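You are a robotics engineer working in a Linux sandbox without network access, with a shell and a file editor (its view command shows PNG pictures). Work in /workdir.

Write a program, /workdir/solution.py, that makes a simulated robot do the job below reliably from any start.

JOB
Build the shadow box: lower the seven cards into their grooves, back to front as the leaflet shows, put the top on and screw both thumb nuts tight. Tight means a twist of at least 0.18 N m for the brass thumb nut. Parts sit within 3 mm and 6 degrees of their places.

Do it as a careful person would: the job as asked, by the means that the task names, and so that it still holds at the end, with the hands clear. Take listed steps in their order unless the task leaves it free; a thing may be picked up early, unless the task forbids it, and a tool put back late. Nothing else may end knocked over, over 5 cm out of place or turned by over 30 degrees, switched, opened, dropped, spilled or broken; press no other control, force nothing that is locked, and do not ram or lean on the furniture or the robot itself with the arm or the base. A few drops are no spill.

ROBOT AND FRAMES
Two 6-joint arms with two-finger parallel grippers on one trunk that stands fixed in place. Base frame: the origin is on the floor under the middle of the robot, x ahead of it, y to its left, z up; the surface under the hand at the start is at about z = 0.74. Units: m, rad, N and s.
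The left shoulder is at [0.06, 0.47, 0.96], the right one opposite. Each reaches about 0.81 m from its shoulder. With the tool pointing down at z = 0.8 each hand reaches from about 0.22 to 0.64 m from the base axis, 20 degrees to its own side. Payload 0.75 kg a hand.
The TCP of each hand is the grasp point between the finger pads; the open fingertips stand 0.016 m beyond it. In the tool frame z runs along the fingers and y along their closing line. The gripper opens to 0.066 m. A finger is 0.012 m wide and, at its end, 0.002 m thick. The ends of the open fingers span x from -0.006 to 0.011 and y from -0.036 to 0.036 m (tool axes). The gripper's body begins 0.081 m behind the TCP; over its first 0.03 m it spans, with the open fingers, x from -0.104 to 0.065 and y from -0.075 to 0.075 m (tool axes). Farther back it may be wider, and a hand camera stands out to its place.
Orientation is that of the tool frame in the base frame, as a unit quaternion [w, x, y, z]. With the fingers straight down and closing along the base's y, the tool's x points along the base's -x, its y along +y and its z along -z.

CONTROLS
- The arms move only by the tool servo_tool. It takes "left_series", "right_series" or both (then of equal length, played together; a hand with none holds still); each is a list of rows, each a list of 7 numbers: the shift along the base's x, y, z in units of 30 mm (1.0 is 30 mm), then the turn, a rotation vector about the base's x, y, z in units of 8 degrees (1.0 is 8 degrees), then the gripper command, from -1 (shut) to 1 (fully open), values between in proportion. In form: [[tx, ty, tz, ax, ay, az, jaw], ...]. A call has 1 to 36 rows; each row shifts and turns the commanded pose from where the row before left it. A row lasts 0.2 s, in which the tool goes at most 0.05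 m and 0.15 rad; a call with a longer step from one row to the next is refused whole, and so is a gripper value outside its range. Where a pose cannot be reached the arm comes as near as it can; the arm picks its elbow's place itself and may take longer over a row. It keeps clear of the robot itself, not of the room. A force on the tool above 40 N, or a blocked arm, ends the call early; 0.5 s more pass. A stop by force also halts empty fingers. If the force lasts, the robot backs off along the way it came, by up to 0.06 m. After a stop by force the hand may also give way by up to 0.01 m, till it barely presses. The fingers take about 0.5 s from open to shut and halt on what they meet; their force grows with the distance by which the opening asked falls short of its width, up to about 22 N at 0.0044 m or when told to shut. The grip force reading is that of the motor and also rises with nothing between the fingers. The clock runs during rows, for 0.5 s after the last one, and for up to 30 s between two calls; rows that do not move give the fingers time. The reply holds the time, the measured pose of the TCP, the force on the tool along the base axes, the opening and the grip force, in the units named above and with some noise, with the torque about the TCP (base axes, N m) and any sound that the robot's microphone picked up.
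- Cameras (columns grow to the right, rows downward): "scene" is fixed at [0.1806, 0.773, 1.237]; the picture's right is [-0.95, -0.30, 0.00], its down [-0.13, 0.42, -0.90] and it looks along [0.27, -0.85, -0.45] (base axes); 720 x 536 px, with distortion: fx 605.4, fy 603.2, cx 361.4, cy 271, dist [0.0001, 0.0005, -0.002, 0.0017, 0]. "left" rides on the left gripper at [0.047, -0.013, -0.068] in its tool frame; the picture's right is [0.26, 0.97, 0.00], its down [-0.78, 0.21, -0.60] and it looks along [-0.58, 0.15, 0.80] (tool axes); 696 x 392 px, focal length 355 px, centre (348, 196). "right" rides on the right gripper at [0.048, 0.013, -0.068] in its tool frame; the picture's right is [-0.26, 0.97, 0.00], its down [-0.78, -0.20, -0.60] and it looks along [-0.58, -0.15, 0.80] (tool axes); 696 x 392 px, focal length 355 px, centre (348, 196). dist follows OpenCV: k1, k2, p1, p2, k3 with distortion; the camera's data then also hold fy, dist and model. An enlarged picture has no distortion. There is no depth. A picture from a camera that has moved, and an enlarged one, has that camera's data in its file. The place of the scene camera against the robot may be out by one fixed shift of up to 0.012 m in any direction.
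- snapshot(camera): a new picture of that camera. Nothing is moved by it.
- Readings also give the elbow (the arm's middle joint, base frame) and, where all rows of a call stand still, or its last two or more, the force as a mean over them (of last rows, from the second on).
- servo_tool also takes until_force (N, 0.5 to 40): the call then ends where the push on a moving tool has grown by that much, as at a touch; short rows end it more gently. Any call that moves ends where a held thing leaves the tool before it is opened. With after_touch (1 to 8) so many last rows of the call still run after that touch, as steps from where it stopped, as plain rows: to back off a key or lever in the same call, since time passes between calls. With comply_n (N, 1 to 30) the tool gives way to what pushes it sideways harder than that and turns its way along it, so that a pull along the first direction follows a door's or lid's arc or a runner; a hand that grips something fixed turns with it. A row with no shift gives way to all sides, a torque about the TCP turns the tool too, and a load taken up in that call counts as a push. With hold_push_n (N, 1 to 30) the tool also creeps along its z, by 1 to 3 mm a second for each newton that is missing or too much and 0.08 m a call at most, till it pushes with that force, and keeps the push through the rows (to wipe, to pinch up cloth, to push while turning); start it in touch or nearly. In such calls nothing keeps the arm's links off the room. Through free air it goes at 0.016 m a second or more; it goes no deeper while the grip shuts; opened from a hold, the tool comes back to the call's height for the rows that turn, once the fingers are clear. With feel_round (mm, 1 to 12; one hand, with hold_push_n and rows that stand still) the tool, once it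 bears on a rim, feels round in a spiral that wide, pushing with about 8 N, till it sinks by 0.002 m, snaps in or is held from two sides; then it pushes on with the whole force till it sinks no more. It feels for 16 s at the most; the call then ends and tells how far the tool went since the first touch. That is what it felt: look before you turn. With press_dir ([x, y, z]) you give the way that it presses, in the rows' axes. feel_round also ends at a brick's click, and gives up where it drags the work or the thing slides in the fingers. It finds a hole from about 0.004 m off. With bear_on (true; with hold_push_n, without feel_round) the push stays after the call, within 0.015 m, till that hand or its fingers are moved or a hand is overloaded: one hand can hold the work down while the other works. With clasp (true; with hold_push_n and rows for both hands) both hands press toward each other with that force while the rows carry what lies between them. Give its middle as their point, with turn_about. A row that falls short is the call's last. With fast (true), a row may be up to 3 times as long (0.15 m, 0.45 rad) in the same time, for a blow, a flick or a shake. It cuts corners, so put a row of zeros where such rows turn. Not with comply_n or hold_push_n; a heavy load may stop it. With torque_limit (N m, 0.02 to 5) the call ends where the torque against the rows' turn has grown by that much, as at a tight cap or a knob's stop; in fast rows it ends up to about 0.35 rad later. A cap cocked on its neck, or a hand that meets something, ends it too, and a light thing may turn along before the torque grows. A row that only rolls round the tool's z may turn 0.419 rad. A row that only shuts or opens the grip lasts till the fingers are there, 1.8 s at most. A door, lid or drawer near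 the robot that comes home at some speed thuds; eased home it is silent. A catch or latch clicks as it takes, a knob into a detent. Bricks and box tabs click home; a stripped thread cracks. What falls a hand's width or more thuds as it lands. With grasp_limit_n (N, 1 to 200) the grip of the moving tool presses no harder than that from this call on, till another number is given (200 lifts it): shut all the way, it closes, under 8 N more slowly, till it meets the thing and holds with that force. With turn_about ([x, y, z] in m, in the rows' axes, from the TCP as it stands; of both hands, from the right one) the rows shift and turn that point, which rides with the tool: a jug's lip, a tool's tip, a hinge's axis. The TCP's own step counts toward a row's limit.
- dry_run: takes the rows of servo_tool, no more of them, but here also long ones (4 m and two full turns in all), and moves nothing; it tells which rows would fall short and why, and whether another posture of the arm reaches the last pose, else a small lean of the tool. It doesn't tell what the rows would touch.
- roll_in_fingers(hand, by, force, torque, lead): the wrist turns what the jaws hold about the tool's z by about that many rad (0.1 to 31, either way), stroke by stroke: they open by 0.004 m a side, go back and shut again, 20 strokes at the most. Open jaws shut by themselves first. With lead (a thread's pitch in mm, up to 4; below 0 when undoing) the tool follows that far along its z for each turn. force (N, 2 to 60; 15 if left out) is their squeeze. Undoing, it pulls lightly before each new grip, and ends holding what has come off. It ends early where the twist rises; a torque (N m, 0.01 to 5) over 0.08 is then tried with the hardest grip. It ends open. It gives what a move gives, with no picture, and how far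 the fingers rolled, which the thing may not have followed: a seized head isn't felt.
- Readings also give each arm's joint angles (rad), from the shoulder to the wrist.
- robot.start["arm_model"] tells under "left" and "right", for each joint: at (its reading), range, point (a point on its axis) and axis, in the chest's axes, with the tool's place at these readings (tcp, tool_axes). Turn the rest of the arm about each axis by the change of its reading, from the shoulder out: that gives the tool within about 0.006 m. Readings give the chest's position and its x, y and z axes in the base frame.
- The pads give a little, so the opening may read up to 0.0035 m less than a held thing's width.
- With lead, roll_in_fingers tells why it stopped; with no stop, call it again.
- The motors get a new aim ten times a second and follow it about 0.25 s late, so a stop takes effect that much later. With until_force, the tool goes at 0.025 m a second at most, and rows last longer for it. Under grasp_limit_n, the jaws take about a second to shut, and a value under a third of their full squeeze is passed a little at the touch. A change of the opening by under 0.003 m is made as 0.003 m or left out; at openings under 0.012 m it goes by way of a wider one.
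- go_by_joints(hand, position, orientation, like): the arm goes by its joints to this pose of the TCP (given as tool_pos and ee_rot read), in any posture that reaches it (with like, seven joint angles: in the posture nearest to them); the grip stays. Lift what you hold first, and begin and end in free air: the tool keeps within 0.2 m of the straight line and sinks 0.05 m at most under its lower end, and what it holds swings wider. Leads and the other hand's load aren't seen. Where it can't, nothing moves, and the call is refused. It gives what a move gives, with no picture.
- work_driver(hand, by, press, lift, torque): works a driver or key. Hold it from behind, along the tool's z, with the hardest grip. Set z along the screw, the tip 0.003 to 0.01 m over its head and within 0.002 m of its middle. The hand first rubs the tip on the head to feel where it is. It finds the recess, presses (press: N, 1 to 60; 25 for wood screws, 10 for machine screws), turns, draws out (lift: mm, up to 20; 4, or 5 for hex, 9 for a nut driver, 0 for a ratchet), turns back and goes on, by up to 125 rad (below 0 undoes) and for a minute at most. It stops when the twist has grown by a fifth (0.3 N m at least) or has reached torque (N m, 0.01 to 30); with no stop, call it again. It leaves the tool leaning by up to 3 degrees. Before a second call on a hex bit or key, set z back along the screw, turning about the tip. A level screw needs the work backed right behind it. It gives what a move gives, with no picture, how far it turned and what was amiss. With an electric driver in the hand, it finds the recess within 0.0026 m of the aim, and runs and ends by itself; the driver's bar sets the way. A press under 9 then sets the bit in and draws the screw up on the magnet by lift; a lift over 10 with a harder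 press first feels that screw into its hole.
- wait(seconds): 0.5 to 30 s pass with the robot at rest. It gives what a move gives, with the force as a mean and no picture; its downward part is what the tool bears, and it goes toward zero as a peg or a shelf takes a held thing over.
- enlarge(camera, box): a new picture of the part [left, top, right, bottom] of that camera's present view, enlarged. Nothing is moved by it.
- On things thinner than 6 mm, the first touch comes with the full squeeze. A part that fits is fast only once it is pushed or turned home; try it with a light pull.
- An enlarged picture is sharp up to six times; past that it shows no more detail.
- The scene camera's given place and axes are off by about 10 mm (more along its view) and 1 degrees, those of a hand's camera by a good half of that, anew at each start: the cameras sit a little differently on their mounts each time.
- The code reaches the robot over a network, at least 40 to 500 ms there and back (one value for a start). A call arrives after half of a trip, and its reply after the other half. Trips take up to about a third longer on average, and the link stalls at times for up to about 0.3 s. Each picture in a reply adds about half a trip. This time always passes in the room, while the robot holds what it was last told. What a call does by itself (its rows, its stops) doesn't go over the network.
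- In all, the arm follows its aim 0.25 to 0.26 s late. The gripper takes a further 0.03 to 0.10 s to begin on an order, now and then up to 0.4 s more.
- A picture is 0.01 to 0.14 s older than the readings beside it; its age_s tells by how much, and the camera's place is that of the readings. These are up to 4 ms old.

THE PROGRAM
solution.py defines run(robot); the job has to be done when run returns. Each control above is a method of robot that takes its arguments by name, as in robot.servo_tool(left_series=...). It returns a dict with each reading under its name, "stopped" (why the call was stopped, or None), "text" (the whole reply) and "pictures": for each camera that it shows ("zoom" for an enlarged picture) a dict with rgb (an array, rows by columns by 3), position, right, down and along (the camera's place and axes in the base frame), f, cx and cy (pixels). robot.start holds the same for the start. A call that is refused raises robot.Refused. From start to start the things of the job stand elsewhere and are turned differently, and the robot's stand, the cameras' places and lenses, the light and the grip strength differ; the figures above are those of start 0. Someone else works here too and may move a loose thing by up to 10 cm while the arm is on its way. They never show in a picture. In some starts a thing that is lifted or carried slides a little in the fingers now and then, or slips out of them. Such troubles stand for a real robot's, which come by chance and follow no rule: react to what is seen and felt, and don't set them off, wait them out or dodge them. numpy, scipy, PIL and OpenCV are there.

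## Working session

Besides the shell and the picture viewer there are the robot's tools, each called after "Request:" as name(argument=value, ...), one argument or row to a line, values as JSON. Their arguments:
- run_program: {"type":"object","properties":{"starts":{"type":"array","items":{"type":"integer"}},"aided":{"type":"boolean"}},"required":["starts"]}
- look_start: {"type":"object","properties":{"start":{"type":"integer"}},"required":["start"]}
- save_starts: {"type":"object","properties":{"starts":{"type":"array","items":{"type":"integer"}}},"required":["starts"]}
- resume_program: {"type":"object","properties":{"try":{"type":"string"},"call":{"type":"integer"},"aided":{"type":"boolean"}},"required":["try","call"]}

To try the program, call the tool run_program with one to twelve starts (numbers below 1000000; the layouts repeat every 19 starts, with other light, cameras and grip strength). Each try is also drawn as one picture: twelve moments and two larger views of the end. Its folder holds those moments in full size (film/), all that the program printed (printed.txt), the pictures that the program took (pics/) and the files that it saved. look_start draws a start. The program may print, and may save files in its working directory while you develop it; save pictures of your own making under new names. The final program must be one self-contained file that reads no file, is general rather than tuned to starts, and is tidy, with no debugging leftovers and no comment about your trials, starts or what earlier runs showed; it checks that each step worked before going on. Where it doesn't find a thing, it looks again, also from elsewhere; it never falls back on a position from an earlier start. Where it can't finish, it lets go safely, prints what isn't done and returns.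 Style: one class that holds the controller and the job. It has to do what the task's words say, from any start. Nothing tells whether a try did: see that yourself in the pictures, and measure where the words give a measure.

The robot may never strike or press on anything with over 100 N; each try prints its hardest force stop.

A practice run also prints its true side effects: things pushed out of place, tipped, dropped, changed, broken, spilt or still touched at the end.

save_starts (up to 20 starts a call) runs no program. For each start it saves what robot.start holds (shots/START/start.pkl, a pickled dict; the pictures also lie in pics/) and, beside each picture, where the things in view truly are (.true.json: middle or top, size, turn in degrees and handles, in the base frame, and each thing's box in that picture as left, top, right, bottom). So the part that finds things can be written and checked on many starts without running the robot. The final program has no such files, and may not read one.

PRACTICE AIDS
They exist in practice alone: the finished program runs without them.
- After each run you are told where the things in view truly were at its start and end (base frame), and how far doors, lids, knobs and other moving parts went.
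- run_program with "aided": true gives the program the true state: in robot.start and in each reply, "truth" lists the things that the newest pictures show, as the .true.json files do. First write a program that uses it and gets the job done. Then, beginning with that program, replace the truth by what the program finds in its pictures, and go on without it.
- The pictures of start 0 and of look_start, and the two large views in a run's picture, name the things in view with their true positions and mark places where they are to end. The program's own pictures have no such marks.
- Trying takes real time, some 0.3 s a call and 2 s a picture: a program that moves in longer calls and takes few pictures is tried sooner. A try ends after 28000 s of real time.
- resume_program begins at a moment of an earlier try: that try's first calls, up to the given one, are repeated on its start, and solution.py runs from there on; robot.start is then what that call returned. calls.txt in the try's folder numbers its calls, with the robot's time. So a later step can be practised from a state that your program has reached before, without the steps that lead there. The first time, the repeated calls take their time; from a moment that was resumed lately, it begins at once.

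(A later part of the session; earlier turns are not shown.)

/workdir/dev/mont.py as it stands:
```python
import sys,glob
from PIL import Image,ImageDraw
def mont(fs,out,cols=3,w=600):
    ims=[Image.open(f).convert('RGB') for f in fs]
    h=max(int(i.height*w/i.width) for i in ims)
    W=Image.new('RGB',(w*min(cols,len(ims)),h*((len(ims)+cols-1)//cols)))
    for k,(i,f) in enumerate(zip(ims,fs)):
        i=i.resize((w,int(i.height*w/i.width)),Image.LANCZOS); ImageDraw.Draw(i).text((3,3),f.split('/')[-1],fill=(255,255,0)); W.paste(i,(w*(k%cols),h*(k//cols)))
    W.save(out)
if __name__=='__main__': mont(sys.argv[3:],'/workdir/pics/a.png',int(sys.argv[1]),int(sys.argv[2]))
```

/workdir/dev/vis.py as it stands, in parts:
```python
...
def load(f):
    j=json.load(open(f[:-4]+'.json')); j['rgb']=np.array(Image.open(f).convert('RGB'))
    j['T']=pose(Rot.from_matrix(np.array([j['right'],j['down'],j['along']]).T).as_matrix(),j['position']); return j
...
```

View /workdir/runs/043_start9709/film.png

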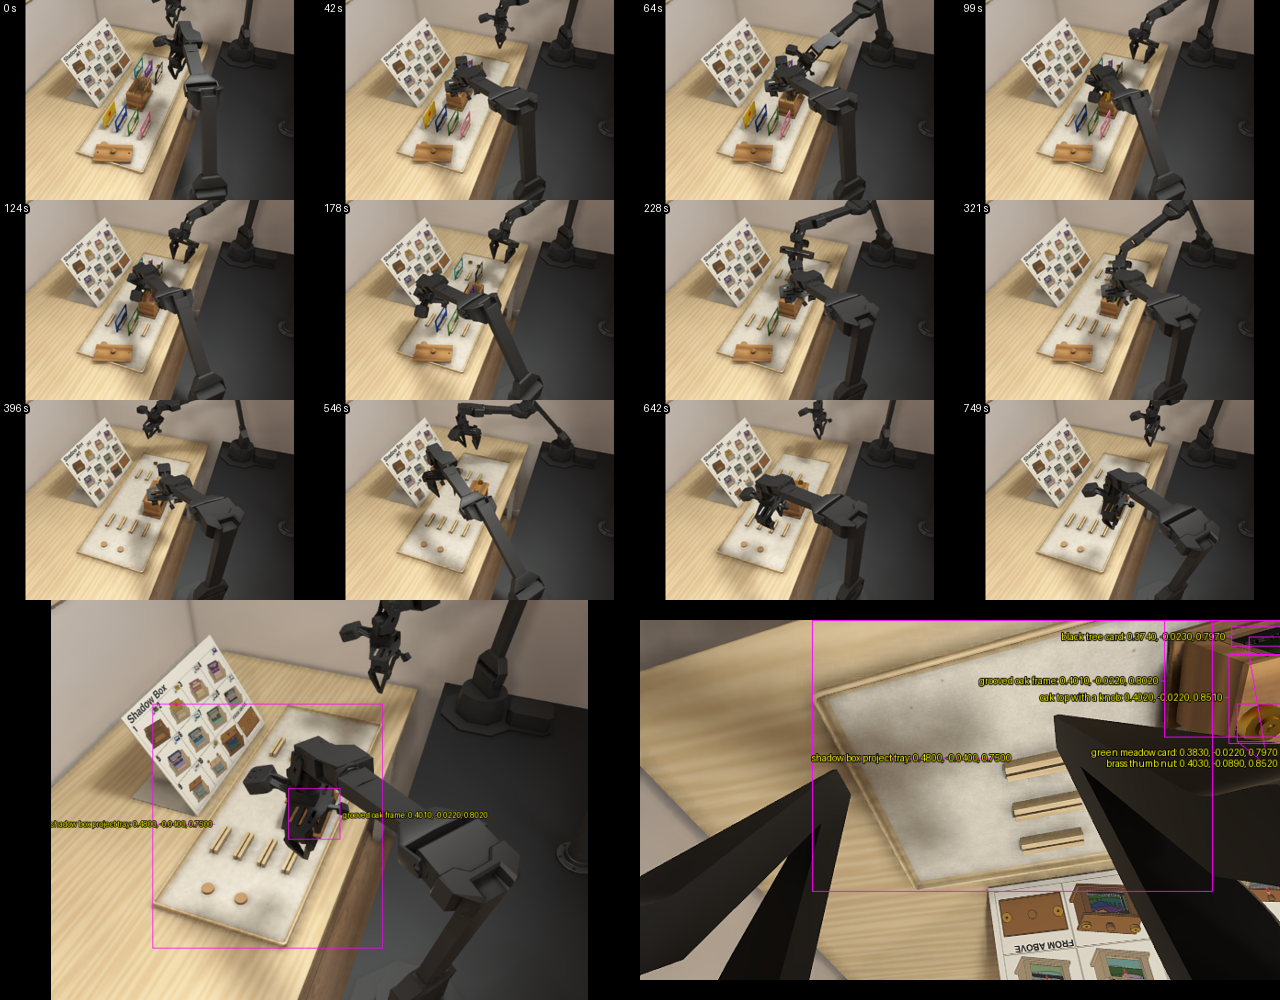

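```bash
cd /workdir; ls runs/043_start9709/pics | grep png | wc -l; ls runs/043_start9709/pics | grep png | tr '\n' ' '; echo; sed -n '1,5p' runs/043_start9709/calls.txt | cut -c1-250; cat runs/043_start9709/pics/$(ls runs/043_start9709/pics | grep json | tail -1)
```

```text
151
000_left.png 000_right.png 000_scene.png 002_left.png 005_right.png 007_left.png 010_right.png 014_zoom.png 016_zoom.png 019_zoom.png 021_zoom.png 024_left.png 026_right.png 030_zoom.png 050_zoom.png 056_left.png 067_zoom.png 072_zoom.png 077_zoom.png 081_left.png 090_zoom.png 095_zoom.png 100_zoom.png 106_right.png 118_zoom.png 124_zoom.png 129_zoom.png 134_left.png 143_zoom.png 148_zoom.png 153_zoom.png 158_right.png 168_zoom.png 172_zoom.png 176_zoom.png 181_left.png 194_zoom.png 201_zoom.png 205_zoom.png 210_right.png 218_zoom.png 222_zoom.png 224_zoom.png 229_zoom.png 234_zoom.png 236_left.png 240_left.png 248_zoom.png 250_zoom.png 256_zoom.png 260_zoom.png 262_right.png 264_right.png 268_right.png 284_zoom.png 285_zoom.png 288_right.png 290_right.png 292_right.png 294_right.png 310_zoom.png 311_zoom.png 313_right.png 315_right.png 318_right.png 328_zoom.png 330_right.png 334_right.png 338_zoom.png 340_right.png 342_right.png 344_right.png 351_zoom.png 353_right.png 358_right.png 360_zoom.png 362_right.png 366_right.png 369_zoom.png 377_zoom.png 378_zoom.png 380_right.png 383_right.png 385_left.png 387_right.png 389_left.png 391_right.png 393_left.png 395_right.png 397_left.png 399_right.png 401_left.png 404_right.png 406_left.png 408_right.png 410_left.png 412_right.png 420_zoom.png 421_zoom.png 423_right.png 426_right.png 428_left.png 430_right.png 432_left.png 434_right.png 436_left.png 438_right.png 440_left.png 442_right.png 444_left.png 446_right.png 449_left.png 451_right.png 453_left.png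 455_right.png 463_zoom.png 464_zoom.png 466_right.png 468_right.png 470_left.png 473_right.png 475_left.png 477_right.png 479_left.png 481_right.png 483_left.png 485_right.png 487_left.png 489_right.png 491_left.png 493_right.png 495_left.png 498_right.png 506_zoom.png 507_zoom.png 509_right.png 511_right.png 513_left.png 515_right.png 517_left.png 519_right.png 521_left.png 523_right.png 526_left.png 528_right.png 530_left.png 532_right.png 534_left.png 536_right.png 538_left.png 540_right.png 
1 2.6 s servo_tool
2 2.7 s snapshot
3 5.1 s servo_tool
4 5.2 s snapshot
5 7.8 s servo_tool
{"position": [0.3431, -0.4911, 1.047], "right": [0.1931, 0.974, 0.118], "down": [0.8118, -0.226, 0.5383], "along": [0.5511, -0.0082, -0.8344], "f": 354.8, "cx": 348.0, "cy": 196.0, "age_s": 0.097}
```

```bash
cd /workdir/runs/043_start9709/pics && python3 /workdir/dev/mont.py 3 460 268_right.png 290_right.png 294_right.png 313_right.png 318_right.png 340_right.png 344_right.png 353_right.png 358_right.png 366_right.png 369_zoom.png 380_right.png
```

```text
(no output)
```

View /workdir/pics/a.png

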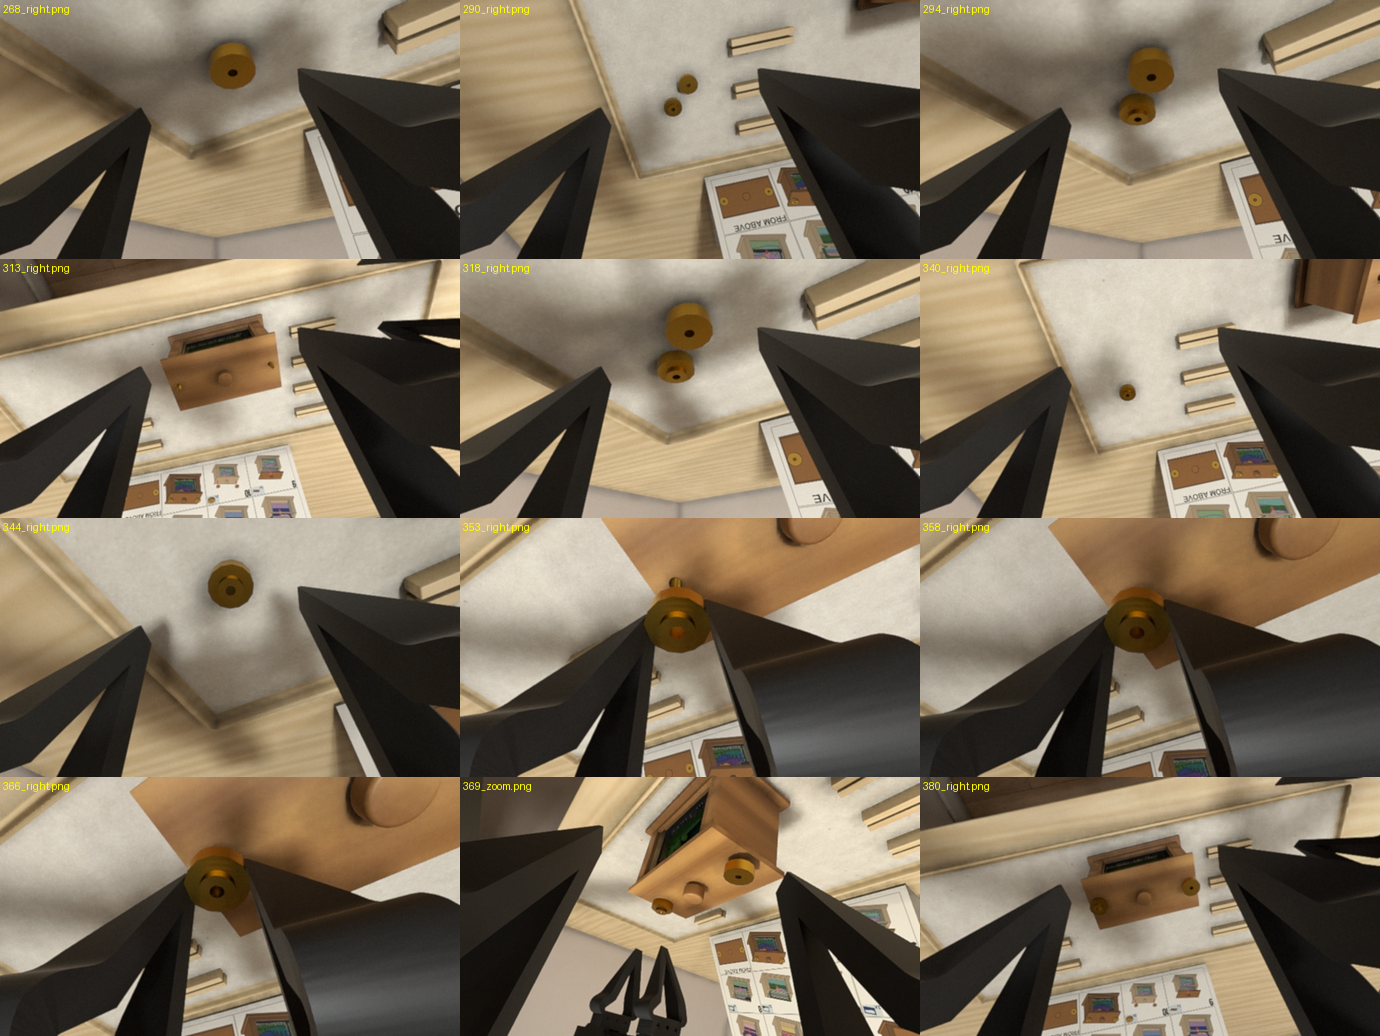

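```bash
cd /workdir
cp -r src src_v5; python3 - <<'EOF'
import pickle,numpy as np
s=pickle.load(open('/workdir/shots/0/start.pkl','rb'))
for h in ('left','right'):
    m=s['arm_model'][h]; print(h,m['at'],m['range']); print(np.round(m['axis'],2).tolist()); print(np.round(m['point'],3).tolist(),m['tcp'])
EOF
sed -n '268,282p;294,303p' runs/043_start9709/calls.txt | cut -c1-200; cd runs/043_start9709/pics; python3 - <<'EOF'
import cv2,numpy as np
a=cv2.imread('353_right.png')[70:230,250:410]; b=cv2.imread('344_right.png')[50:160,295:405]; c=cv2.imread('318_right.png')[50:210,250:410]; d=cv2.imread('369_zoom.png')[232:392,150:310]
cv2.imwrite('/workdir/pics/a.png',np.hstack([cv2.convertScaleAbs(cv2.resize(i,(340,340),interpolation=cv2.INTER_CUBIC),alpha=1.7) for i in (a,b,c,d)]))
EOF
```

```text
left [0.95923, 0.56235, 0.0, 0.87266, -0.00017, 1.72142, 0.95801] [[-3.05433, 3.05433], [-1.81514, 1.22173], [0.0, 0.0], [0.03491, 3.10669], [-3.05433, 3.05433], [-1.8326, 2.19911], [-3.05433, 3.05433]]
[[0.0, 0.0, -1.0], [0.82, 0.57, 0.0], [0.0, 0.0, 0.0], [0.82, 0.57, 0.0], [-0.57, 0.81, -0.14], [0.82, 0.57, 0.0], [0.01, -0.01, 1.0]]
[[0.06, 0.47, -0.048], [0.06, 0.47, 0.0], [0.06, 0.47, 0.0], [0.181, 0.298, 0.222], [0.295, 0.136, 0.249], [0.351, 0.054, 0.263], [0.351, 0.056, 0.158]] [0.3499, 0.0569, 0.0629]
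right [0.68941, 0.05777, 0.0, 1.62124, 0.00017, 1.47253, 0.68714] [[-3.05433, 3.05433], [-1.81514, 1.22173], [0.0, 0.0], [0.03491, 3.10669], [-3.05433, 3.05433], [-1.8326, 2.19911], [-3.05433, 3.05433]]
[[0.0, 0.0, 1.0], [-0.64, 0.77, 0.0], [0.0, 0.0, 0.0], [-0.64, 0.77, 0.0], [0.77, 0.63, -0.11], [-0.64, 0.77, 0.0], [-0.01, -0.01, -1.0]]
[[0.06, -0.47, -0.048], [0.06, -0.47, 0.0], [0.06, -0.47, 0.0], [0.119, -0.421, 0.296], [0.273, -0.295, 0.274], [0.349, -0.232, 0.264], [0.349, -0.232, 0.159]] [0.3479, -0.2327, 0.064]
268 428.0 s servo_tool
269 428.1 s enlarge
270 428.5 s enlarge
271 433.2 s servo_tool
272 433.3 s snapshot
273 436.8 s servo_tool
274 436.9 s snapshot
275 440.8 s servo_tool
276 440.9 s snapshot
277 442.3 s servo_tool
278 443.7 s servo_tool
279 445.1 s servo_tool
280 446.3 s servo_tool
281 447.5 s servo_tool
282 448.5 s servo_tool
294 465.4 s servo_tool
295 465.5 s enlarge
296 469.4 s servo_tool
297 469.5 s snapshot
298 471.1 s servo_tool
299 471.2 s snapshot
300 474.5 s servo_tool
301 474.6 s snapshot
302 476.1 s servo_tool
303 477.6 s servo_tool
```

View /workdir/pics/a.png

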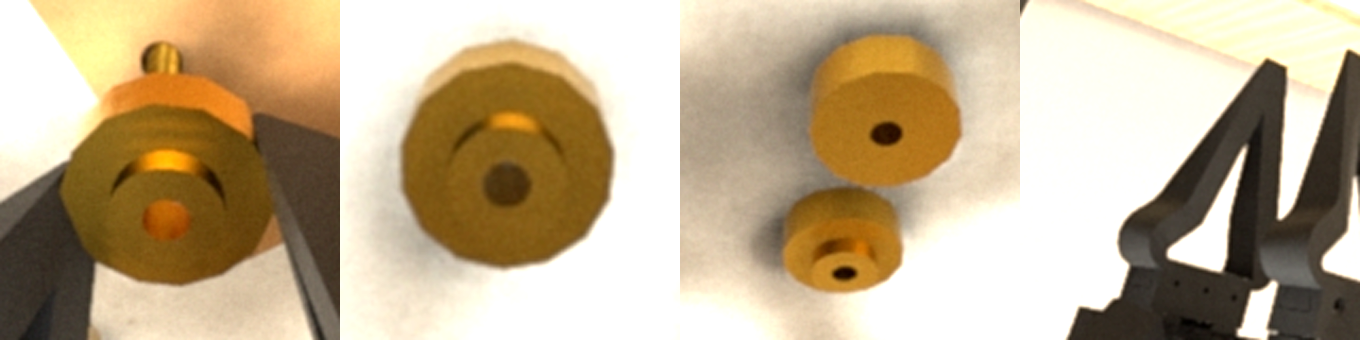

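```bash
cd /workdir && ls && wc -l src/*.py solution.py && cmp solution.py dev/solution_v2.py && cat src/a_geometry.py src/b_models.py
```

```text
dev
pics
runs
shots
solution.py
src
src_old1
src_v1
src_v2
src_v3
src_v4
src_v5
start0
t.py
t2.py
tab.py
   152 src/a_geometry.py
    98 src/b_models.py
   176 src/c_fit.py
   233 src/e_robot.py
   227 src/f_find.py
    90 src/g_frame.py
    92 src/h_cards.py
   100 src/i_top.py
   169 src/j_nuts.py
    59 src/k_job.py
  1373 solution.py
  2769 total
"""Build the shadow box: seven cards into their grooves, the top on, both thumb nuts tight.

Every part is found by its colour and then measured by fitting an outline model to the edges in a
hand camera's picture. The arms' joint offsets are calibrated on the frame. While one hand sets a
part in, the other one watches it and the frame together.
"""
import cv2
import numpy as np
from numpy.linalg import inv, norm
from scipy.optimize import least_squares
from scipy.spatial.transform import Rotation

MM = 0.001
DEG = np.pi / 180
SIDE = {"left": 1, "right": -1}
OTHER = {"left": "right", "right": "left"}
DOWN = np.diag([-1.0, 1.0, -1.0])
JOINTS = [0, 1, 3, 4, 5, 6]
OPEN, ROUND_OPENING = 0.066, 0.042
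REACH = 0.592
CELL = 3
ALL_ROUND = np.arange(0, 360, 15) * DEG
FINGERTIP, PALM = np.array([[3.8, 0, 16], [0, 0, -100]]) * MM

# The cards from back to front, as the leaflet shows them.
CARDS = ["yellow", "pink", "purple", "blue", "teal", "green", "black"]
GROOVES = dict(zip(CARDS, np.linspace(27, -27, 7) * MM))
CARD_HEIGHT, HOLDER_HEIGHT, STUD_Y = 84 * MM, 16 * MM, 67 * MM

# A card's lower corners, and the frame's studs, which are also the top's holes.
CORNERS, STUDS = (np.array([[0, y, 0], [0, -y, 0]]) for y in (59 * MM, STUD_Y))

# Where the fingertips take the top and a nut.
KNOB, NUT_GRIP = np.array([[0, 0, 10.5], [0, 0, 5.5]]) * MM

# Where a part is tried, one place after the other, round the place at which it is seen to belong.
SEARCH = np.array([(0, 0), (0, 0), (0, -1), (0, 1), (1, 0), (-1, 0), (1, -1), (-1, 1), (1, 1), (-1, -1)]) * 1.3 * MM

# Where a missing part is looked for, to either side of the frame's first place, and at which azimuth.
LOOKOUTS = [(0, 0.32, 0), (0, 0.16, 0), (-0.15, 0.3, 0), (-0.15, 0.1, 0), (0.04, 0.06, 70), (0.12, 0.3, 0), (0, 0.45, 0)]

# Heights over the frame's foot.
GROOVE_FOOT, WALL_TOP, NUT_SEAT, THREAD_TOP, STUD_TOP = np.array([10, 95, 100.6, 105.7, 116]) * MM

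# Twists as the wrist reads them, with its own friction: the least that proves 0.18 N m, and the one aimed at.
TIGHT, FIRM = 0.235, 0.3

# How far a fit may shift and turn a thing whose place is known roughly, or fairly well.
ROUGH, FAIR = [0.02] * 3 + [0.1] * 3, [0.01] * 3 + [0.1] * 3

# Ranges of hue, saturation and brightness, with the tray's floor as white.
PAINTS = {"yellow": ((37, 60), (0.58, 1), (0.25, 2)), "pink": ((315, 352), (0.22, 0.7), (0.35, 2)),
          "purple": ((252, 290), (0.3, 1), (0.15, 2)), "blue": ((208, 242), (0.42, 1), (0.15, 2)),
          "teal": ((165, 200), (0.4, 1), (0.15, 2)), "green": ((90, 145), (0.33, 1), (0.12, 2)),
          "black": ((0, 360), (0, 0.35), (0, 0.3)), "oak": ((20, 34.5), (0.37, 0.72), (0.15, 1.1)),
          "brass": ((32, 54), (0.62, 1), (0.2, 2)), "tray": ((0, 360), (0, 0.14), (0.5, 2))}


class Trouble(Exception):
    """A step could not be done."""


# Poses are 4 x 4 matrices.

def rotmat(vector):
    return cv2.Rodrigues(np.array(vector, float))[0]


def rotvec(matrix):
    return Rotation.from_matrix(matrix).as_rotvec()


def pose(place=(0, 0, 0), axes=np.eye(3)):
    result = np.eye(4)
    result[:3, :3], result[:3, 3] = axes, place
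    return result


def shift(x=0, y=0, z=0):
    return pose((x, y, z))


def level(place, yaw):
    return pose(place, rotmat([0, 0, yaw]))


def yaw_of(T):
    return np.arctan2(T[1, 0] - T[0, 1], T[0, 0] + T[1, 1])


def twist(step):
    return pose(step[:3], rotmat(step[3:]))


def pivot(point, turn):
    return pose(point) @ pose(axes=rotmat(turn)) @ pose(-point)


def untwist(T):
    return np.r_[T[:3, 3], rotvec(T[:3, :3])]


def apply(T, points):
    return np.asarray(points) @ T[:3, :3].T + T[:3, 3]


def unit(vectors):
    return vectors / np.maximum(norm(vectors, axis=-1, keepdims=True), 1e-12)


def tool_pose(place, yaw, lean=(0, 0)):
    """The tool pointing down, turned by yaw and then leant about the x and y axes."""
    return pose(place, rotmat([*lean, 0]) @ rotmat([0, 0, yaw]) @ DOWN)


def tool_angles(T):
    """Yaw and lean of a tool pose."""
    axis = np.cross([0, 0, -1], T[:3, 2])
    lean = unit(axis) * np.arctan2(norm(axis), -T[2, 2])
    return np.r_[yaw_of(rotmat(-lean) @ T[:3, :3] @ DOWN), lean[:2]]


def between(start, end, pace):
    """Poses along the straight way from start to end, one for each row."""
    a, b = (np.r_[T[:3, 3], tool_angles(T)] for T in (start, end))
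    turn = abs(b[3] - a[3]) + norm(b[4:] - a[4:])
    count = int(max(norm(b[:3] - a[:3]) / pace, turn / min(0.12, 5 * pace))) + 1
    return [tool_pose(v[:3], v[3], v[4:]) for v in np.linspace(a, b, count + 1)[1:]]


def forward(arm, angles):
    """The tool's pose and its Jacobian."""
    T, axes, points = np.eye(4), [], []
    for axis, point, angle in zip(arm["axes"], arm["points"], angles - arm["zero"]):
        axes.append(T[:3, :3] @ axis)
        points.append(apply(T, point))
        turn = rotmat(axis * angle)
        T = T @ pose(point - turn @ point, turn)
    T = T @ arm["tool"]
    return T, np.hstack([np.cross(axes, T[:3, 3] - points), axes]).T


def inverse(arm, goal, angles):
    """The joint angles next to the given ones that put the tool at goal."""
    for _ in range(40):
        T, J = forward(arm, angles)
        error = np.r_[goal[:3, 3] - T[:3, 3], rotvec(goal[:3, :3] @ T[:3, :3].T)]
        if np.abs(error).max() < 1e-5:
            break
        step = np.linalg.solve(J.T @ J + 1e-5 * np.eye(6), J.T @ error)
        angles = angles + step / max(1, np.abs(step).max() / 0.3)
    return angles
# A model is a set of convex solids with their edges. Sizes are given in mm.

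def loft(low, high, fine=False):
    """The solid between two polygons. The edges of a fine one are fitted only from close by."""
    low, high = np.array(low, float) * MM, np.array(high, float) * MM
    n = len(low)
    k = np.arange(n)
    after = np.roll(k, -1)
    caps = [np.cross(p[1] - p[0], p[2] - p[1]) for p in (low, high)]
    normals = unit(np.vstack([np.cross(low[after] - low, high - low)] + caps))
    anchors = np.vstack([low, low[0], high[0]])
    corners = np.vstack([low, high])
    normals *= np.sign(((anchors - corners.mean(0)) * normals).sum(1))[:, None]
    return dict(corners=corners, planes=np.c_[normals, (normals * anchors).sum(1)],
                a=np.vstack([low, low, high]), b=np.vstack([high, low[after], high[after]]),
                n1=normals[np.r_[k, k, k]], n2=normals[np.r_[np.roll(k, 1), [n] * n, [n + 1] * n]],
                fine=np.full(3 * n, fine))


def rectangle(x, y, z):
    return [(x[0], y[0], z), (x[1], y[0], z), (x[1], y[1], z), (x[0], y[1], z)]


def block(x, y, z, fine=False):
    return loft(rectangle(x, y, z[0]), rectangle(x, y, z[1]), fine)


def cone(x, y, z, radii, fine=False, sides=16):
    a = np.arange(sides) * 2 * np.pi / sides
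    return loft(*[np.c_[x + r * np.cos(a), y + r * np.sin(a), np.full(sides, h)] for r, h in zip(radii, z)], fine)


def with_edges(solid, count):
    """The solid with only so many of its edges."""
    return {**solid, **{key: solid[key][:count] for key in ("a", "b", "n1", "n2", "fine")}}


def model(solids, creases=True):
    result = {key: np.concatenate([s[key] for s in solids]) for key in ("a", "b", "n1", "n2", "fine", "planes")}
    result["crease"] = ((result["n1"] * result["n2"]).sum(1) < 0.8) & creases
    result["hulls"] = [s["corners"] for s in solids]
    result["first"] = np.cumsum([0] + [len(s["planes"]) for s in solids[:-1]])
    return result


def frame_solids():
    """Origin on the tray under the middle of the base, x toward the back."""
    inside, rail = (-60, 60), (-39.1, -34.3)
    solids = [block((-47.3, 47), (-82, 82), (3.6, 10)), block((34.6, 38.7), inside, (10, 94.8)),
              block(rail, inside, (89.7, 94.8)), block(rail, inside, (10, 17.1), True)]
    for s in (1, -1):
        wall = [(60, 10), (74, 10), (74, 95), (62, 95), (60, 88.6)]
        solids += [loft(*[[(x, s * y, z) for y, z in wall] for x in (-39.1, 38.3)]),
                   block(rail, (s * 54.6, s * 60), (17.1, 89.7), True),
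                   cone(0, s * 67, (95, 114.9), (2.3, 2.3), sides=12),
                   cone(0, s * 67, (114.9, 116.6), (2.3, 1), True, 12)]
        rib = [(-3, 10), (3, 10), (3, 88.6), (1, 95), (-1, 95), (-3, 88.6)]
        for middle in np.arange(8) * 9 - 31.5:
            solids.append(loft(*[[(middle + x, s * y, z) for x, z in rib] for y in (54.5, 62)], True))
    return solids


def top_solids(x=0, y=0, z=0):
    return ([block((x - 43.2, x + 43.2), (y - 80, y + 80), (z, z + 5.7)), cone(x, y, (z + 9, z + 22.2), (10.7, 10.7), True)]
            + [cone(x, y + hole, (z + 4.7, z + 5.7), (3.25, 3.25), True, 12) for hole in (-67, 67)])


def card_solid(x=0, z=0):
    """Origin in the middle of the lower edge, x through the card."""
    outline = [(-56.8, 0), (56.8, 0), (59, 7), (59, 84), (-59, 84), (-59, 7)]
    return loft(*[[(x + face, y, z + height) for y, height in outline] for face in (-1.2, 1.2)])


def finger_model(opening, whole=False):
    """Both fingers in the tool's frame: the outlines of their ends, or all the room that they take."""
    x, y, z = ((-25, 23), (6, 33), -50) if whole else ((-13.9, 16.15), (3.55, 17.15), -20)
    half, solids = opening / MM / 2, []
    for s in (1, -1):
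        end = rectangle((-1.2, 8.8), s * (half + np.array([0.1, 1.75])), 16)
        solids.append(with_edges(loft(end, rectangle(x, s * (half + np.array(y)), z)), 8))
    return model(solids, creases=False)


def gap(shape, other, T):
    """About the least distance between two models; T is the other one's pose in the first one's frame."""
    distances = []
    for solids, edges, place in ((shape, other, T), (other, shape, inv(T))):
        points = apply(place, np.linspace(edges["a"], edges["b"], 20).reshape(-1, 3))
        beyond = points @ solids["planes"][:, :3].T - solids["planes"][:, 3]
        distances.append(np.maximum.reduceat(beyond, solids["first"], axis=1).min())
    return min(distances)


FRAME, TOP, CARD = model(frame_solids()), model(top_solids()), model([card_solid()], creases=False)
BULK = model([block((-48, 48), (-83, 83), (0, 120))])
HOLDER = model([block((-10, 10), (-38, 38), (0, HOLDER_HEIGHT / MM))])
GRIPPER = model([block((-104, 65), (-75, 75), (-130, -81)), block((-25, 65), (-45, 45), (-81, -55))])
NUT = model([cone(0, 0, (3.8, 13), (12.85, 12.85), sides=24), cone(0, 0, (12, 13), (2.8, 2.8), True, 12)])
```

```bash
cd /workdir && cat src/c_fit.py src/e_robot.py
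```

```text
# Fitting models to pictures. T is the pose of the model in the camera's frame.

def project(pic, points):
    return pic["f"] * points[..., :2] / np.maximum(points[..., 2:], 1e-3) + [pic["cx"], pic["cy"]]


def hidden(shape, eye, points, margin):
    """Which of the points the shape, grown by margin, hides from the eye."""
    normals, distance = shape["planes"][:, :3], shape["planes"][:, 3] + margin
    slope = (eye - points) @ normals.T
    t = (distance - points @ normals.T) / np.where(np.abs(slope) < 1e-12, 1e-12, slope)
    enter = np.maximum.reduceat(np.where(slope < 0, t, 0), shape["first"], axis=1)
    leave = np.minimum.reduceat(np.where(slope >= 0, t, 1), shape["first"], axis=1)
    return (np.maximum(enter, 0) < np.minimum(leave, 1)).any(1)


def edge_points(pic, shape, T, spacing, fine=True, blockers=()):
    """Points on the edges in view, with their pixels and the edges' outward normals in the picture."""
    eye = inv(T)[:3, 3]
    a, b = shape["a"], shape["b"]
    front1, front2 = (((eye - a) * shape[n]).sum(1) > 0 for n in ("n1", "n2"))
    edges = np.flatnonzero(((front1 != front2) | (front1 & shape["crease"])) & (fine | ~shape["fine"]))
    along = project(pic, apply(T, b[edges])) - project(pic, apply(T, a[edges]))
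    length = norm(along, axis=1)
    count = np.clip(np.round(length / spacing), length > 2, 150).astype(int)
    owner = np.repeat(np.arange(len(edges)), count)
    t = (np.arange(len(owner)) - (np.cumsum(count) - count)[owner] + 0.5) / count[owner]
    points = a[edges][owner] + t[:, None] * (b - a)[edges][owner]
    seen = apply(T, points)
    pixels = project(pic, seen)
    size = np.array(pic["clear"].shape[::-1])
    keep = (seen[:, 2] > 0.02) & ((pixels > 4) & (pixels < size - 4)).all(1)
    keep[keep] = pic["clear"][tuple(pixels[keep, ::-1].astype(int).T)]
    keep[keep] = ~hidden(shape, eye, points[keep], -0.25 * MM)
    for other, place in blockers:
        back = inv(place)
        keep[keep] = ~hidden(other, back[:3, 3], apply(back, seen[keep]), 0.5 * MM)
    normals = (unit(along)[:, ::-1] * [-1, 1])[owner]
    outward = project(pic, apply(T, points + MM * (shape["n1"] + shape["n2"])[edges][owner])) - pixels
    normals[(normals * outward).sum(1) < 0] *= -1
    return points[keep], pixels[keep], normals[keep]


def sample(image, pixels):
    return cv2.remap(image, np.float32(pixels), None, cv2.INTER_LINEAR, borderMode=cv2.BORDER_REPLICATE)


def nearby_edges(pic, pixels, normals, reach):
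    """Offsets and strengths of the three strongest edges along each normal; with paint, only where it ends."""
    steps = np.arange(-reach - 2, reach + 2.01, 0.5)
    profile = 0
    for aside in (-2, 0, 2):
        at = (pixels + aside * normals[:, ::-1] * [1, -1])[:, None] + steps[:, None] * normals[:, None]
        profile += sample(pic["tone"], at) / 3
    slope = np.sqrt(((profile[:, 2:] - profile[:, :-2]) ** 2).mean(2))
    middle = slope[:, 1:-1]
    contrast = middle / (profile[:, 2:-2].mean(2) + 25)
    peaks = np.where((middle > slope[:, :-2]) & (middle >= slope[:, 2:]) & (contrast > 0.012), contrast, 0)
    if "paint" in pic:
        inner, outer = (sample(pic["paint"], pixels[:, None] + (steps[2:-2, None] + d) * normals[:, None])
                        for d in (-2.5, 2.5))
        peaks *= inner - outer > 0.3
    k = np.argsort(-peaks, axis=1)[:, :3]
    strength = np.take_along_axis(peaks, k, 1)
    strength[strength < 0.25 * strength[:, :1]] = 0
    a, b, c = (np.take_along_axis(slope, k + i, 1) for i in range(3))
    offsets = steps[k + 2] + 0.25 * (a - c) / np.minimum(a - 2 * b + c, -1e-9)
    return np.where(strength > 0, offsets, 1e3), strength


def refine(pic, shape, T, spread, blockers=(), reaches=(8, 5, 3, 2)):
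    """Pull the model onto the nearest edges; spread is how far it may shift and turn in its own axes.

    Returns the pose, the share of its edges that were found, and the fit's information matrix.
    """
    start, prior = inv(T), np.diag(np.array(spread, float) ** -2)
    for reach in reaches:
        points, pixels, normals = edge_points(pic, shape, T, 6, reach < 4, blockers)
        if len(points) < 10:
            return T, 0, prior
        offsets, strength = nearby_edges(pic, pixels, normals, reach)
        targets = (pixels * normals).sum(1)[:, None] + offsets
        for width in np.linspace(reach, max(reach / 2, 1.3), 4):
            seen = apply(T, points)
            misses = targets - (project(pic, seen) * normals).sum(1)[:, None]
            weights = np.minimum(strength / 0.05, 1) * np.maximum(1 - (misses / width) ** 2, 0) ** 2
            best = np.arange(len(points)), weights.argmax(1)
            miss, weight = misses[best], weights[best]
            depth = seen[:, 2:]
            pull = pic["f"] / depth * np.c_[normals, -(normals * seen[:, :2] / depth).sum(1)] @ T[:3, :3]
            J = np.c_[pull, np.cross(points, pull)] / width
            information = J.T @ (J * weight[:, None]) + prior
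            T = T @ twist(np.linalg.solve(information, J.T @ (weight * miss) / width - prior @ untwist(start @ T)))
    return T, weight.mean(), information


def edge_maps(pic):
    """For twelve directions, a coarse map of how well the picture's edges agree with it."""
    if "maps" not in pic:
        tone = pic["paint"] if "paint" in pic else np.log(pic["tone"] + 25)
        gx, gy = (np.atleast_3d(cv2.Sobel(tone, cv2.CV_32F, *d, scale=1 / 8)) for d in ((1, 0), (0, 1)))
        xx, yy, xy = (cv2.blur(v.mean(2), (3, 3)) for v in (gx * gx, gy * gy, gx * gy))
        size = np.hypot(xx - yy, 2 * xy) + 1e-9
        strong = np.minimum(np.sqrt(size) / 0.03, 1)
        pic["maps"] = []
        for angle in np.arange(12, dtype=np.float32) * np.float32(np.pi / 6):
            agree = strong * np.maximum(((xx - yy) * np.cos(angle) + 2 * xy * np.sin(angle)) / size, 0) ** 4
            agree = cv2.GaussianBlur(cv2.dilate(agree, np.ones((CELL + 1, CELL + 1))), (0, 0), CELL / 2)[::CELL, ::CELL]
            pic["maps"].append(agree - 0.6 * cv2.GaussianBlur(agree, (0, 0), 6))
    return pic["maps"]


def fit(pic, shape, guesses, radius, spread, blockers=(), slide=False, reaches=(8, 5, 3, 2), likeliest=4):
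    """Move each guess over the picture by up to radius pixels and refine the likeliest ones.

    A guess is moved by turning it about the camera or, with slide, by shifting it.
    """
    n = int(radius / CELL) + 1
    maps = [np.pad(m, n + 1) for m in edge_maps(pic)]
    found = []
    for T in guesses:
        points, pixels, normals = edge_points(pic, shape, T, 3 * CELL, False, blockers)
        if len(points) < 10:
            continue
        directions = np.round(np.arctan2(normals[:, 1], normals[:, 0]) / np.pi * 12).astype(int) % 12
        cells = np.round(pixels / CELL).astype(int) + 1
        votes = sum(maps[d][v:v + 2 * n + 1, u:u + 2 * n + 1] for (u, v), d in zip(cells, directions))
        move = (np.array(np.unravel_index(votes.argmax(), votes.shape))[::-1] - n) * CELL
        ray = np.r_[pixels.mean(0) - [pic["cx"], pic["cy"]], pic["f"]]
        if slide:
            moved = shift(*move / pic["f"] / np.mean(1 / apply(T, points)[:, 2]))
        else:
            moved = pose(axes=rotmat(np.cross(unit(ray), unit(ray + [*move, 0]))))
        found.append((votes.max() / len(points), moved @ T))
    found.sort(key=lambda item: -item[0])
    fits = [refine(pic, shape, T, spread, blockers, reaches) for _, T in found[:likeliest]]
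    return max(fits, key=lambda item: item[1], default=(None, 0, None))


def fit_held(pic, shape, T, slips, *arguments, **options):
    """Fit a held thing at T and, unless that matches well, also after each of the slips that it may have made."""
    found = fit(pic, shape, [T], *arguments, **options)
    if found[1] < 0.85:
        slipped = fit(pic, shape, [T @ slip for slip in slips], *arguments, likeliest=13, **options)
        found = max(found, slipped, key=lambda item: item[1])
    return found[:2]


def soften(image):
    return cv2.GaussianBlur(np.float32(image), (0, 0), 0.8)


def variant(pic, **changes):
    return {**{key: value for key, value in pic.items() if key != "maps"}, **changes}


def painted(pic, colour):
    """The picture with a map of where it has that colour."""
    low, high = np.float32(PAINTS[colour]).T.copy()
    hsv = cv2.cvtColor(pic["tone"] / pic["white"], cv2.COLOR_RGB2HSV)
    return variant(pic, paint=soften((cv2.inRange(hsv, low, high) > 0) & pic["clear"]))


def silhouette(pic, shape, T, grow=0):
    mask = np.zeros(pic["rgb"].shape[:2], np.uint8)
    for hull in shape["hulls"]:
        corners = apply(T, hull)
        if corners[:, 2].min() > 0.002:
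            cv2.fillConvexPoly(mask, cv2.convexHull(np.int32(project(pic, corners) * 8)), 1, shift=3)
    return cv2.dilate(mask, np.ones((2 * grow + 1, 2 * grow + 1))) > 0


def painted_share(pic, shape, T):
    """How much of the shape has the picture's paint, where a share of two thirds counts as all."""
    inside = pic["paint"][silhouette(pic, shape, T) & pic["clear"]]
    return min(1.5 * inside.mean(), 1) if inside.size else 0
class ShadowBox:
    """The controller of both arms and the job."""

    def __init__(self, robot):
        self.robot = robot
        self.state = robot.start
        self.arms, self.mounts = {}, {}
        chest = pose(self.state["chest position"], Rotation.from_matrix(np.transpose(self.state["chest axes"])).as_matrix())
        for hand in SIDE:
            given = self.state["arm_model"][hand]
            axes = Rotation.from_matrix(np.transpose(given["tool_axes"])).as_matrix()
            self.arms[hand] = dict(zero=np.array(given["at"])[JOINTS], tool=chest @ pose(given["tcp"], axes),
                                   axes=unit(np.array(given["axis"])[JOINTS]) @ chest[:3, :3].T,
                                   points=apply(chest, np.array(given["point"])[JOINTS]))
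            self.mounts[hand] = inv(self.reading(hand)) @ self.stated_camera(self.state["pictures"][hand])
        self.lenses, self.eyes, self.whites = self.state["pictures"], dict(self.mounts), {}
        self.offsets = {hand: np.zeros(6) for hand in SIDE}
        self.slack = {hand: np.zeros(6) for hand in SIDE}
        self.jaws = {hand: OPEN for hand in SIDE}
        self.spindles = {hand: self.reading(hand)[:3, 2] for hand in SIDE}
        self.floor = 0.745
        self.frame, self.home, self.rim = None, None, None
        self.solids, self.shape = frame_solids(), FRAME
        self.places, self.taken = {}, {}
        self.again = False

    # The arms

    def call(self, name, **arguments):
        try:
            reply = getattr(self.robot, name)(**arguments)
        except self.robot.Refused as refusal:
            raise Trouble(f"the robot refuses: {refusal}") from refusal
        if "left_tool_pos" in reply:
            self.state = reply
        return reply

    def reading(self, hand):
        w, x, y, z = self.state[hand + "_ee_rot"]
        return pose(self.state[hand + "_tool_pos"], Rotation.from_quat([x, y, z, w]).as_matrix())

    def angles(self, hand):
        """The joint readings, sharpened by the tool's reading."""
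        return inverse(self.arms[hand], self.reading(hand), np.array(self.state[hand + "_joint angles"])[JOINTS])

    def tool(self, hand):
        """Where the tool truly is."""
        return forward(self.arms[hand], self.angles(hand) + self.offsets[hand])[0]

    def stretch(self, hand, T):
        """The distance from the shoulder to the wrist with the tool at T."""
        arm = self.arms[hand]
        return norm(apply(T @ inv(arm["tool"]), arm["points"][4]) - arm["points"][1])

    def is_awkward(self, hand, T):
        """Whether the tool can't get to T, or leans so far there that the gripper's body hangs lower than the fingers."""
        yaw, *lean = tool_angles(T) / DEG
        return self.stretch(hand, T) > REACH + 0.008 or norm(lean) > 47 or not -150 < SIDE[hand] * yaw < 125

    def play(self, hand, steps, **options):
        """Send steps of shift and turn. Returns why the arm was stopped, if it was."""
        jaw = 2 * self.jaws[hand] / OPEN - 1
        rows = [[*(step[:3] / 0.03).tolist(), *(step[3:] / (8 * DEG)).tolist(), jaw] for step in steps]
        for step in steps:
            self.spindles[hand] = rotmat(step[3:]) @ self.spindles[hand]
        for first in range(0, len(rows), 36):
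            stopped = self.call("servo_tool", **{hand + "_series": rows[first:first + 36]}, **options)["stopped"]
            if stopped:
                return stopped
        return None

    def move(self, hand, *goals, pace=0.03, jaw=None, pressing=False):
        """Go straight through the goals; each joint's friction is overcome by leading it.

        What a pressing move falls short by is taken back at the start of the next one.
        """
        arm, offsets = self.arms[hand], self.offsets[hand]
        if jaw is not None:
            self.jaws[hand] = jaw
        path = [self.tool(hand)]
        for goal in goals:
            path += between(path[-1], goal, pace)
        angles, lead = self.angles(hand), 0.0
        aims = [angles + self.slack[hand]]
        for T in path[1:] + path[-1:]:
            before, angles = angles, inverse(arm, T, angles + offsets) - offsets
            stiction = np.array([2.5, 7 + 31 * self.stretch(hand, T), 6, 2, 4, 2.5]) / 1000
            lead = np.clip(lead + np.clip(20 * (angles - before), -stiction, stiction), -stiction, stiction)
            aims.append(angles + lead)
        aims = [forward(arm, aim)[0] for aim in aims + [angles]]
        steps = [np.r_[b[:3, 3] - a[:3, 3], rotvec(b[:3, :3] @ a[:3, :3].T)] for a, b in zip(aims, aims[1:])]
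        stopped = self.play(hand, steps)
        self.slack[hand] = (angles - self.angles(hand)) * (pressing and not stopped)
        if hand in self.taken and self.is_empty(hand):
            raise Trouble("it has slipped out of the fingers")
        if stopped:
            raise Trouble(stopped)

    def miss(self, hand, goal):
        """How far the tool is from the goal: the distance, and the angle."""
        error = untwist(inv(goal) @ self.tool(hand))
        return norm(error[:3]), norm(error[3:])

    def settle(self, hand, goal, within=1.2 * MM, tries=4):
        for _ in range(tries):
            distance, angle = self.miss(hand, goal)
            if distance < within and angle < 8 * within:
                break
            way = unit((goal - self.tool(hand))[:3, 3])
            self.move(hand, goal, pace=0.015)
            if distance > 0.009 and (goal - self.tool(hand))[:3, 3] @ way > max(0.7 * distance, 0.009):
                raise Trouble("something is in the hand's way")

    def reachable(self, hand, T):
        """T, drawn in toward the shoulder as far as needed."""
        inward = unit((self.arms[hand]["points"][1] - T[:3, 3]) * [1, 1, 0])
        while self.stretch(hand, T) > REACH and T[0, 3] > 0.1:
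            T = pose(2 * MM * inward) @ T
        return T

    def rise(self, hand, by, pace=0.02):
        self.move(hand, self.reachable(hand, shift(z=by) @ self.tool(hand)), pace=pace)

    def travel(self, hand, goal, clear=0.17):
        """Go to the goal by way of a height at which the hand clears everything on the tray."""
        way = [shift(z=self.floor + clear - T[2, 3]) @ T for T in (self.tool(hand), goal) if T[2, 3] < self.floor + clear]
        self.move(hand, *[self.reachable(hand, T) for T in way + [goal]])

    def carry(self, hand, goal):
        """Lift what the hand has taken to the goal's height, and go there."""
        self.rise(hand, 0.025, pace=0.012)
        self.rise(hand, goal[2, 3] - self.tool(hand)[2, 3], pace=0.03)
        self.move(hand, goal)

    def line_up(self, hand, goal, points, within):
        """Go to the goal till those points of the tool's frame are within that much of their places, in x and y."""
        for _ in range(7):
            self.move(hand, goal, pace=0.012)
            off = np.abs(apply(self.tool(hand) - goal, points))[:, :2]
            self.note("off", off.ravel() / MM)
            if (off < within).all():
                break
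        if off.max() > 8 * MM:
            raise Trouble("the arm cannot line it up")

    def park(self, hand, y):
        self.travel(hand, tool_pose([0.3, y, 1.0], 0))

    def grip(self, hand, opening, **options):
        self.jaws[hand] = opening
        self.play(hand, np.zeros((1, 6)), **options)
        return self.state[hand + "_opening"]

    def is_empty(self, hand):
        return self.state[hand + "_opening"] < 0.4 * MM

    def grasp(self, hand, grip, opening, width):
        """Come down to the grip's pose with that opening, and shut the jaws on a thing of that width."""
        self.move(hand, shift(z=0.02) @ grip, jaw=opening)
        self.settle(hand, shift(z=0.02) @ grip, 2.5 * MM)
        self.move(hand, grip, pace=0.012)
        self.settle(hand, grip, 1.5 * MM)
        if abs(self.grip(hand, 0) + 1.5 * MM - width) > 4 * MM or self.is_empty(hand):
            raise Trouble("the fingers missed it")
        self.taken[hand] = self.tool(hand)
        self.note("grip", self.state[hand + "_opening"], self.state[hand + "_finger_force"])

    def release(self, hand, opening):
        self.grip(hand, opening)
        self.taken.pop(hand, None)
        self.rise(hand, 0.05)
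        self.jaws[hand] = OPEN

    # The cameras

    @staticmethod
    def stated_camera(picture):
        axes = np.transpose([picture[key] for key in ("right", "down", "along")])
        return pose(picture["position"], Rotation.from_matrix(axes).as_matrix())

    def viewpoint(self, hand, target, azimuth, dip, distance):
        """The tool pose from which the hand's camera looks at the target."""
        eye = self.mounts[hand]
        along = np.array([np.cos(azimuth) * np.cos(dip), np.sin(azimuth) * np.cos(dip), -np.sin(dip)])
        across = np.array([-np.sin(azimuth), np.cos(azimuth), 0])
        own_along = eye[:3, 2]
        own_across = unit(np.array([0, 1, 0]) - own_along * own_along[1])
        own_axes = [own_along, own_across, np.cross(own_along, own_across)]
        axes = np.transpose([along, across, np.cross(along, across)]) @ own_axes
        return pose(target - distance * along - axes @ eye[:3, 3], axes)

    def look(self, hand, target=None, zoom=1):
        """A picture by the hand's camera, enlarged round the target if one is given."""
        if target is None:
            given = self.call("snapshot", camera=hand)["pictures"][hand]
            turned = np.eye(4)
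        else:
            whole = self.lenses[hand]
            size = np.array(whole["rgb"].shape[1::-1])
            half = size / zoom / 2
            middle = project(whole, apply(inv(self.tool(hand) @ self.eyes[hand]), target))
            middle = np.clip(middle, half, size - half)
            box = [int(v) for v in np.round(np.r_[middle - half, middle + half])]
            given = self.call("enlarge", camera=hand, box=box)["pictures"]["zoom"]
            turned = pose(axes=(inv(self.reading(hand) @ self.mounts[hand]) @ self.stated_camera(given))[:3, :3])
        pic = {key: given[key] for key in ("rgb", "f", "cx", "cy")}
        pic.update(hand=hand, angles=self.angles(hand), opening=self.state[hand + "_opening"], turned=turned)
        return self.develop(pic)

    def develop(self, pic):
        hand = pic["hand"]
        fingers = finger_model(pic["opening"], whole=True)
        pic["clear"] = ~silhouette(pic, fingers, inv(self.eyes[hand] @ pic["turned"]), 3)
        pic["tone"] = soften(pic["rgb"])
        if hand not in self.whites:
            colours = pic["tone"][pic["clear"]]
            bright = colours.max(1)
            grey = (bright > 0.6 * np.percentile(bright, 90)) & (np.ptp(colours, axis=1) < 0.2 * bright)
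            self.whites[hand] = np.median(colours[grey] if grey.sum() > 100 else colours, axis=0)
        pic["white"] = self.whites[hand]
        return pic

    def camera(self, pic):
        hand = pic["hand"]
        return forward(self.arms[hand], pic["angles"] + self.offsets[hand])[0] @ self.eyes[hand] @ pic["turned"]

    def view(self, hand, target, azimuth, dip, distance, zoom=1):
        """Go and look at the target; the azimuth counts toward the side of the other hand, which makes room."""
        goal = self.viewpoint(hand, target, -SIDE[hand] * azimuth * DEG, dip * DEG, distance)
        if SIDE[hand] * apply(goal - self.tool(OTHER[hand]), PALM)[1] < 0.2:
            self.park(OTHER[hand], goal[1, 3] - SIDE[hand] * 0.28)
        self.travel(hand, goal)
        return self.look(hand, target if zoom > 1 else None, zoom)
```

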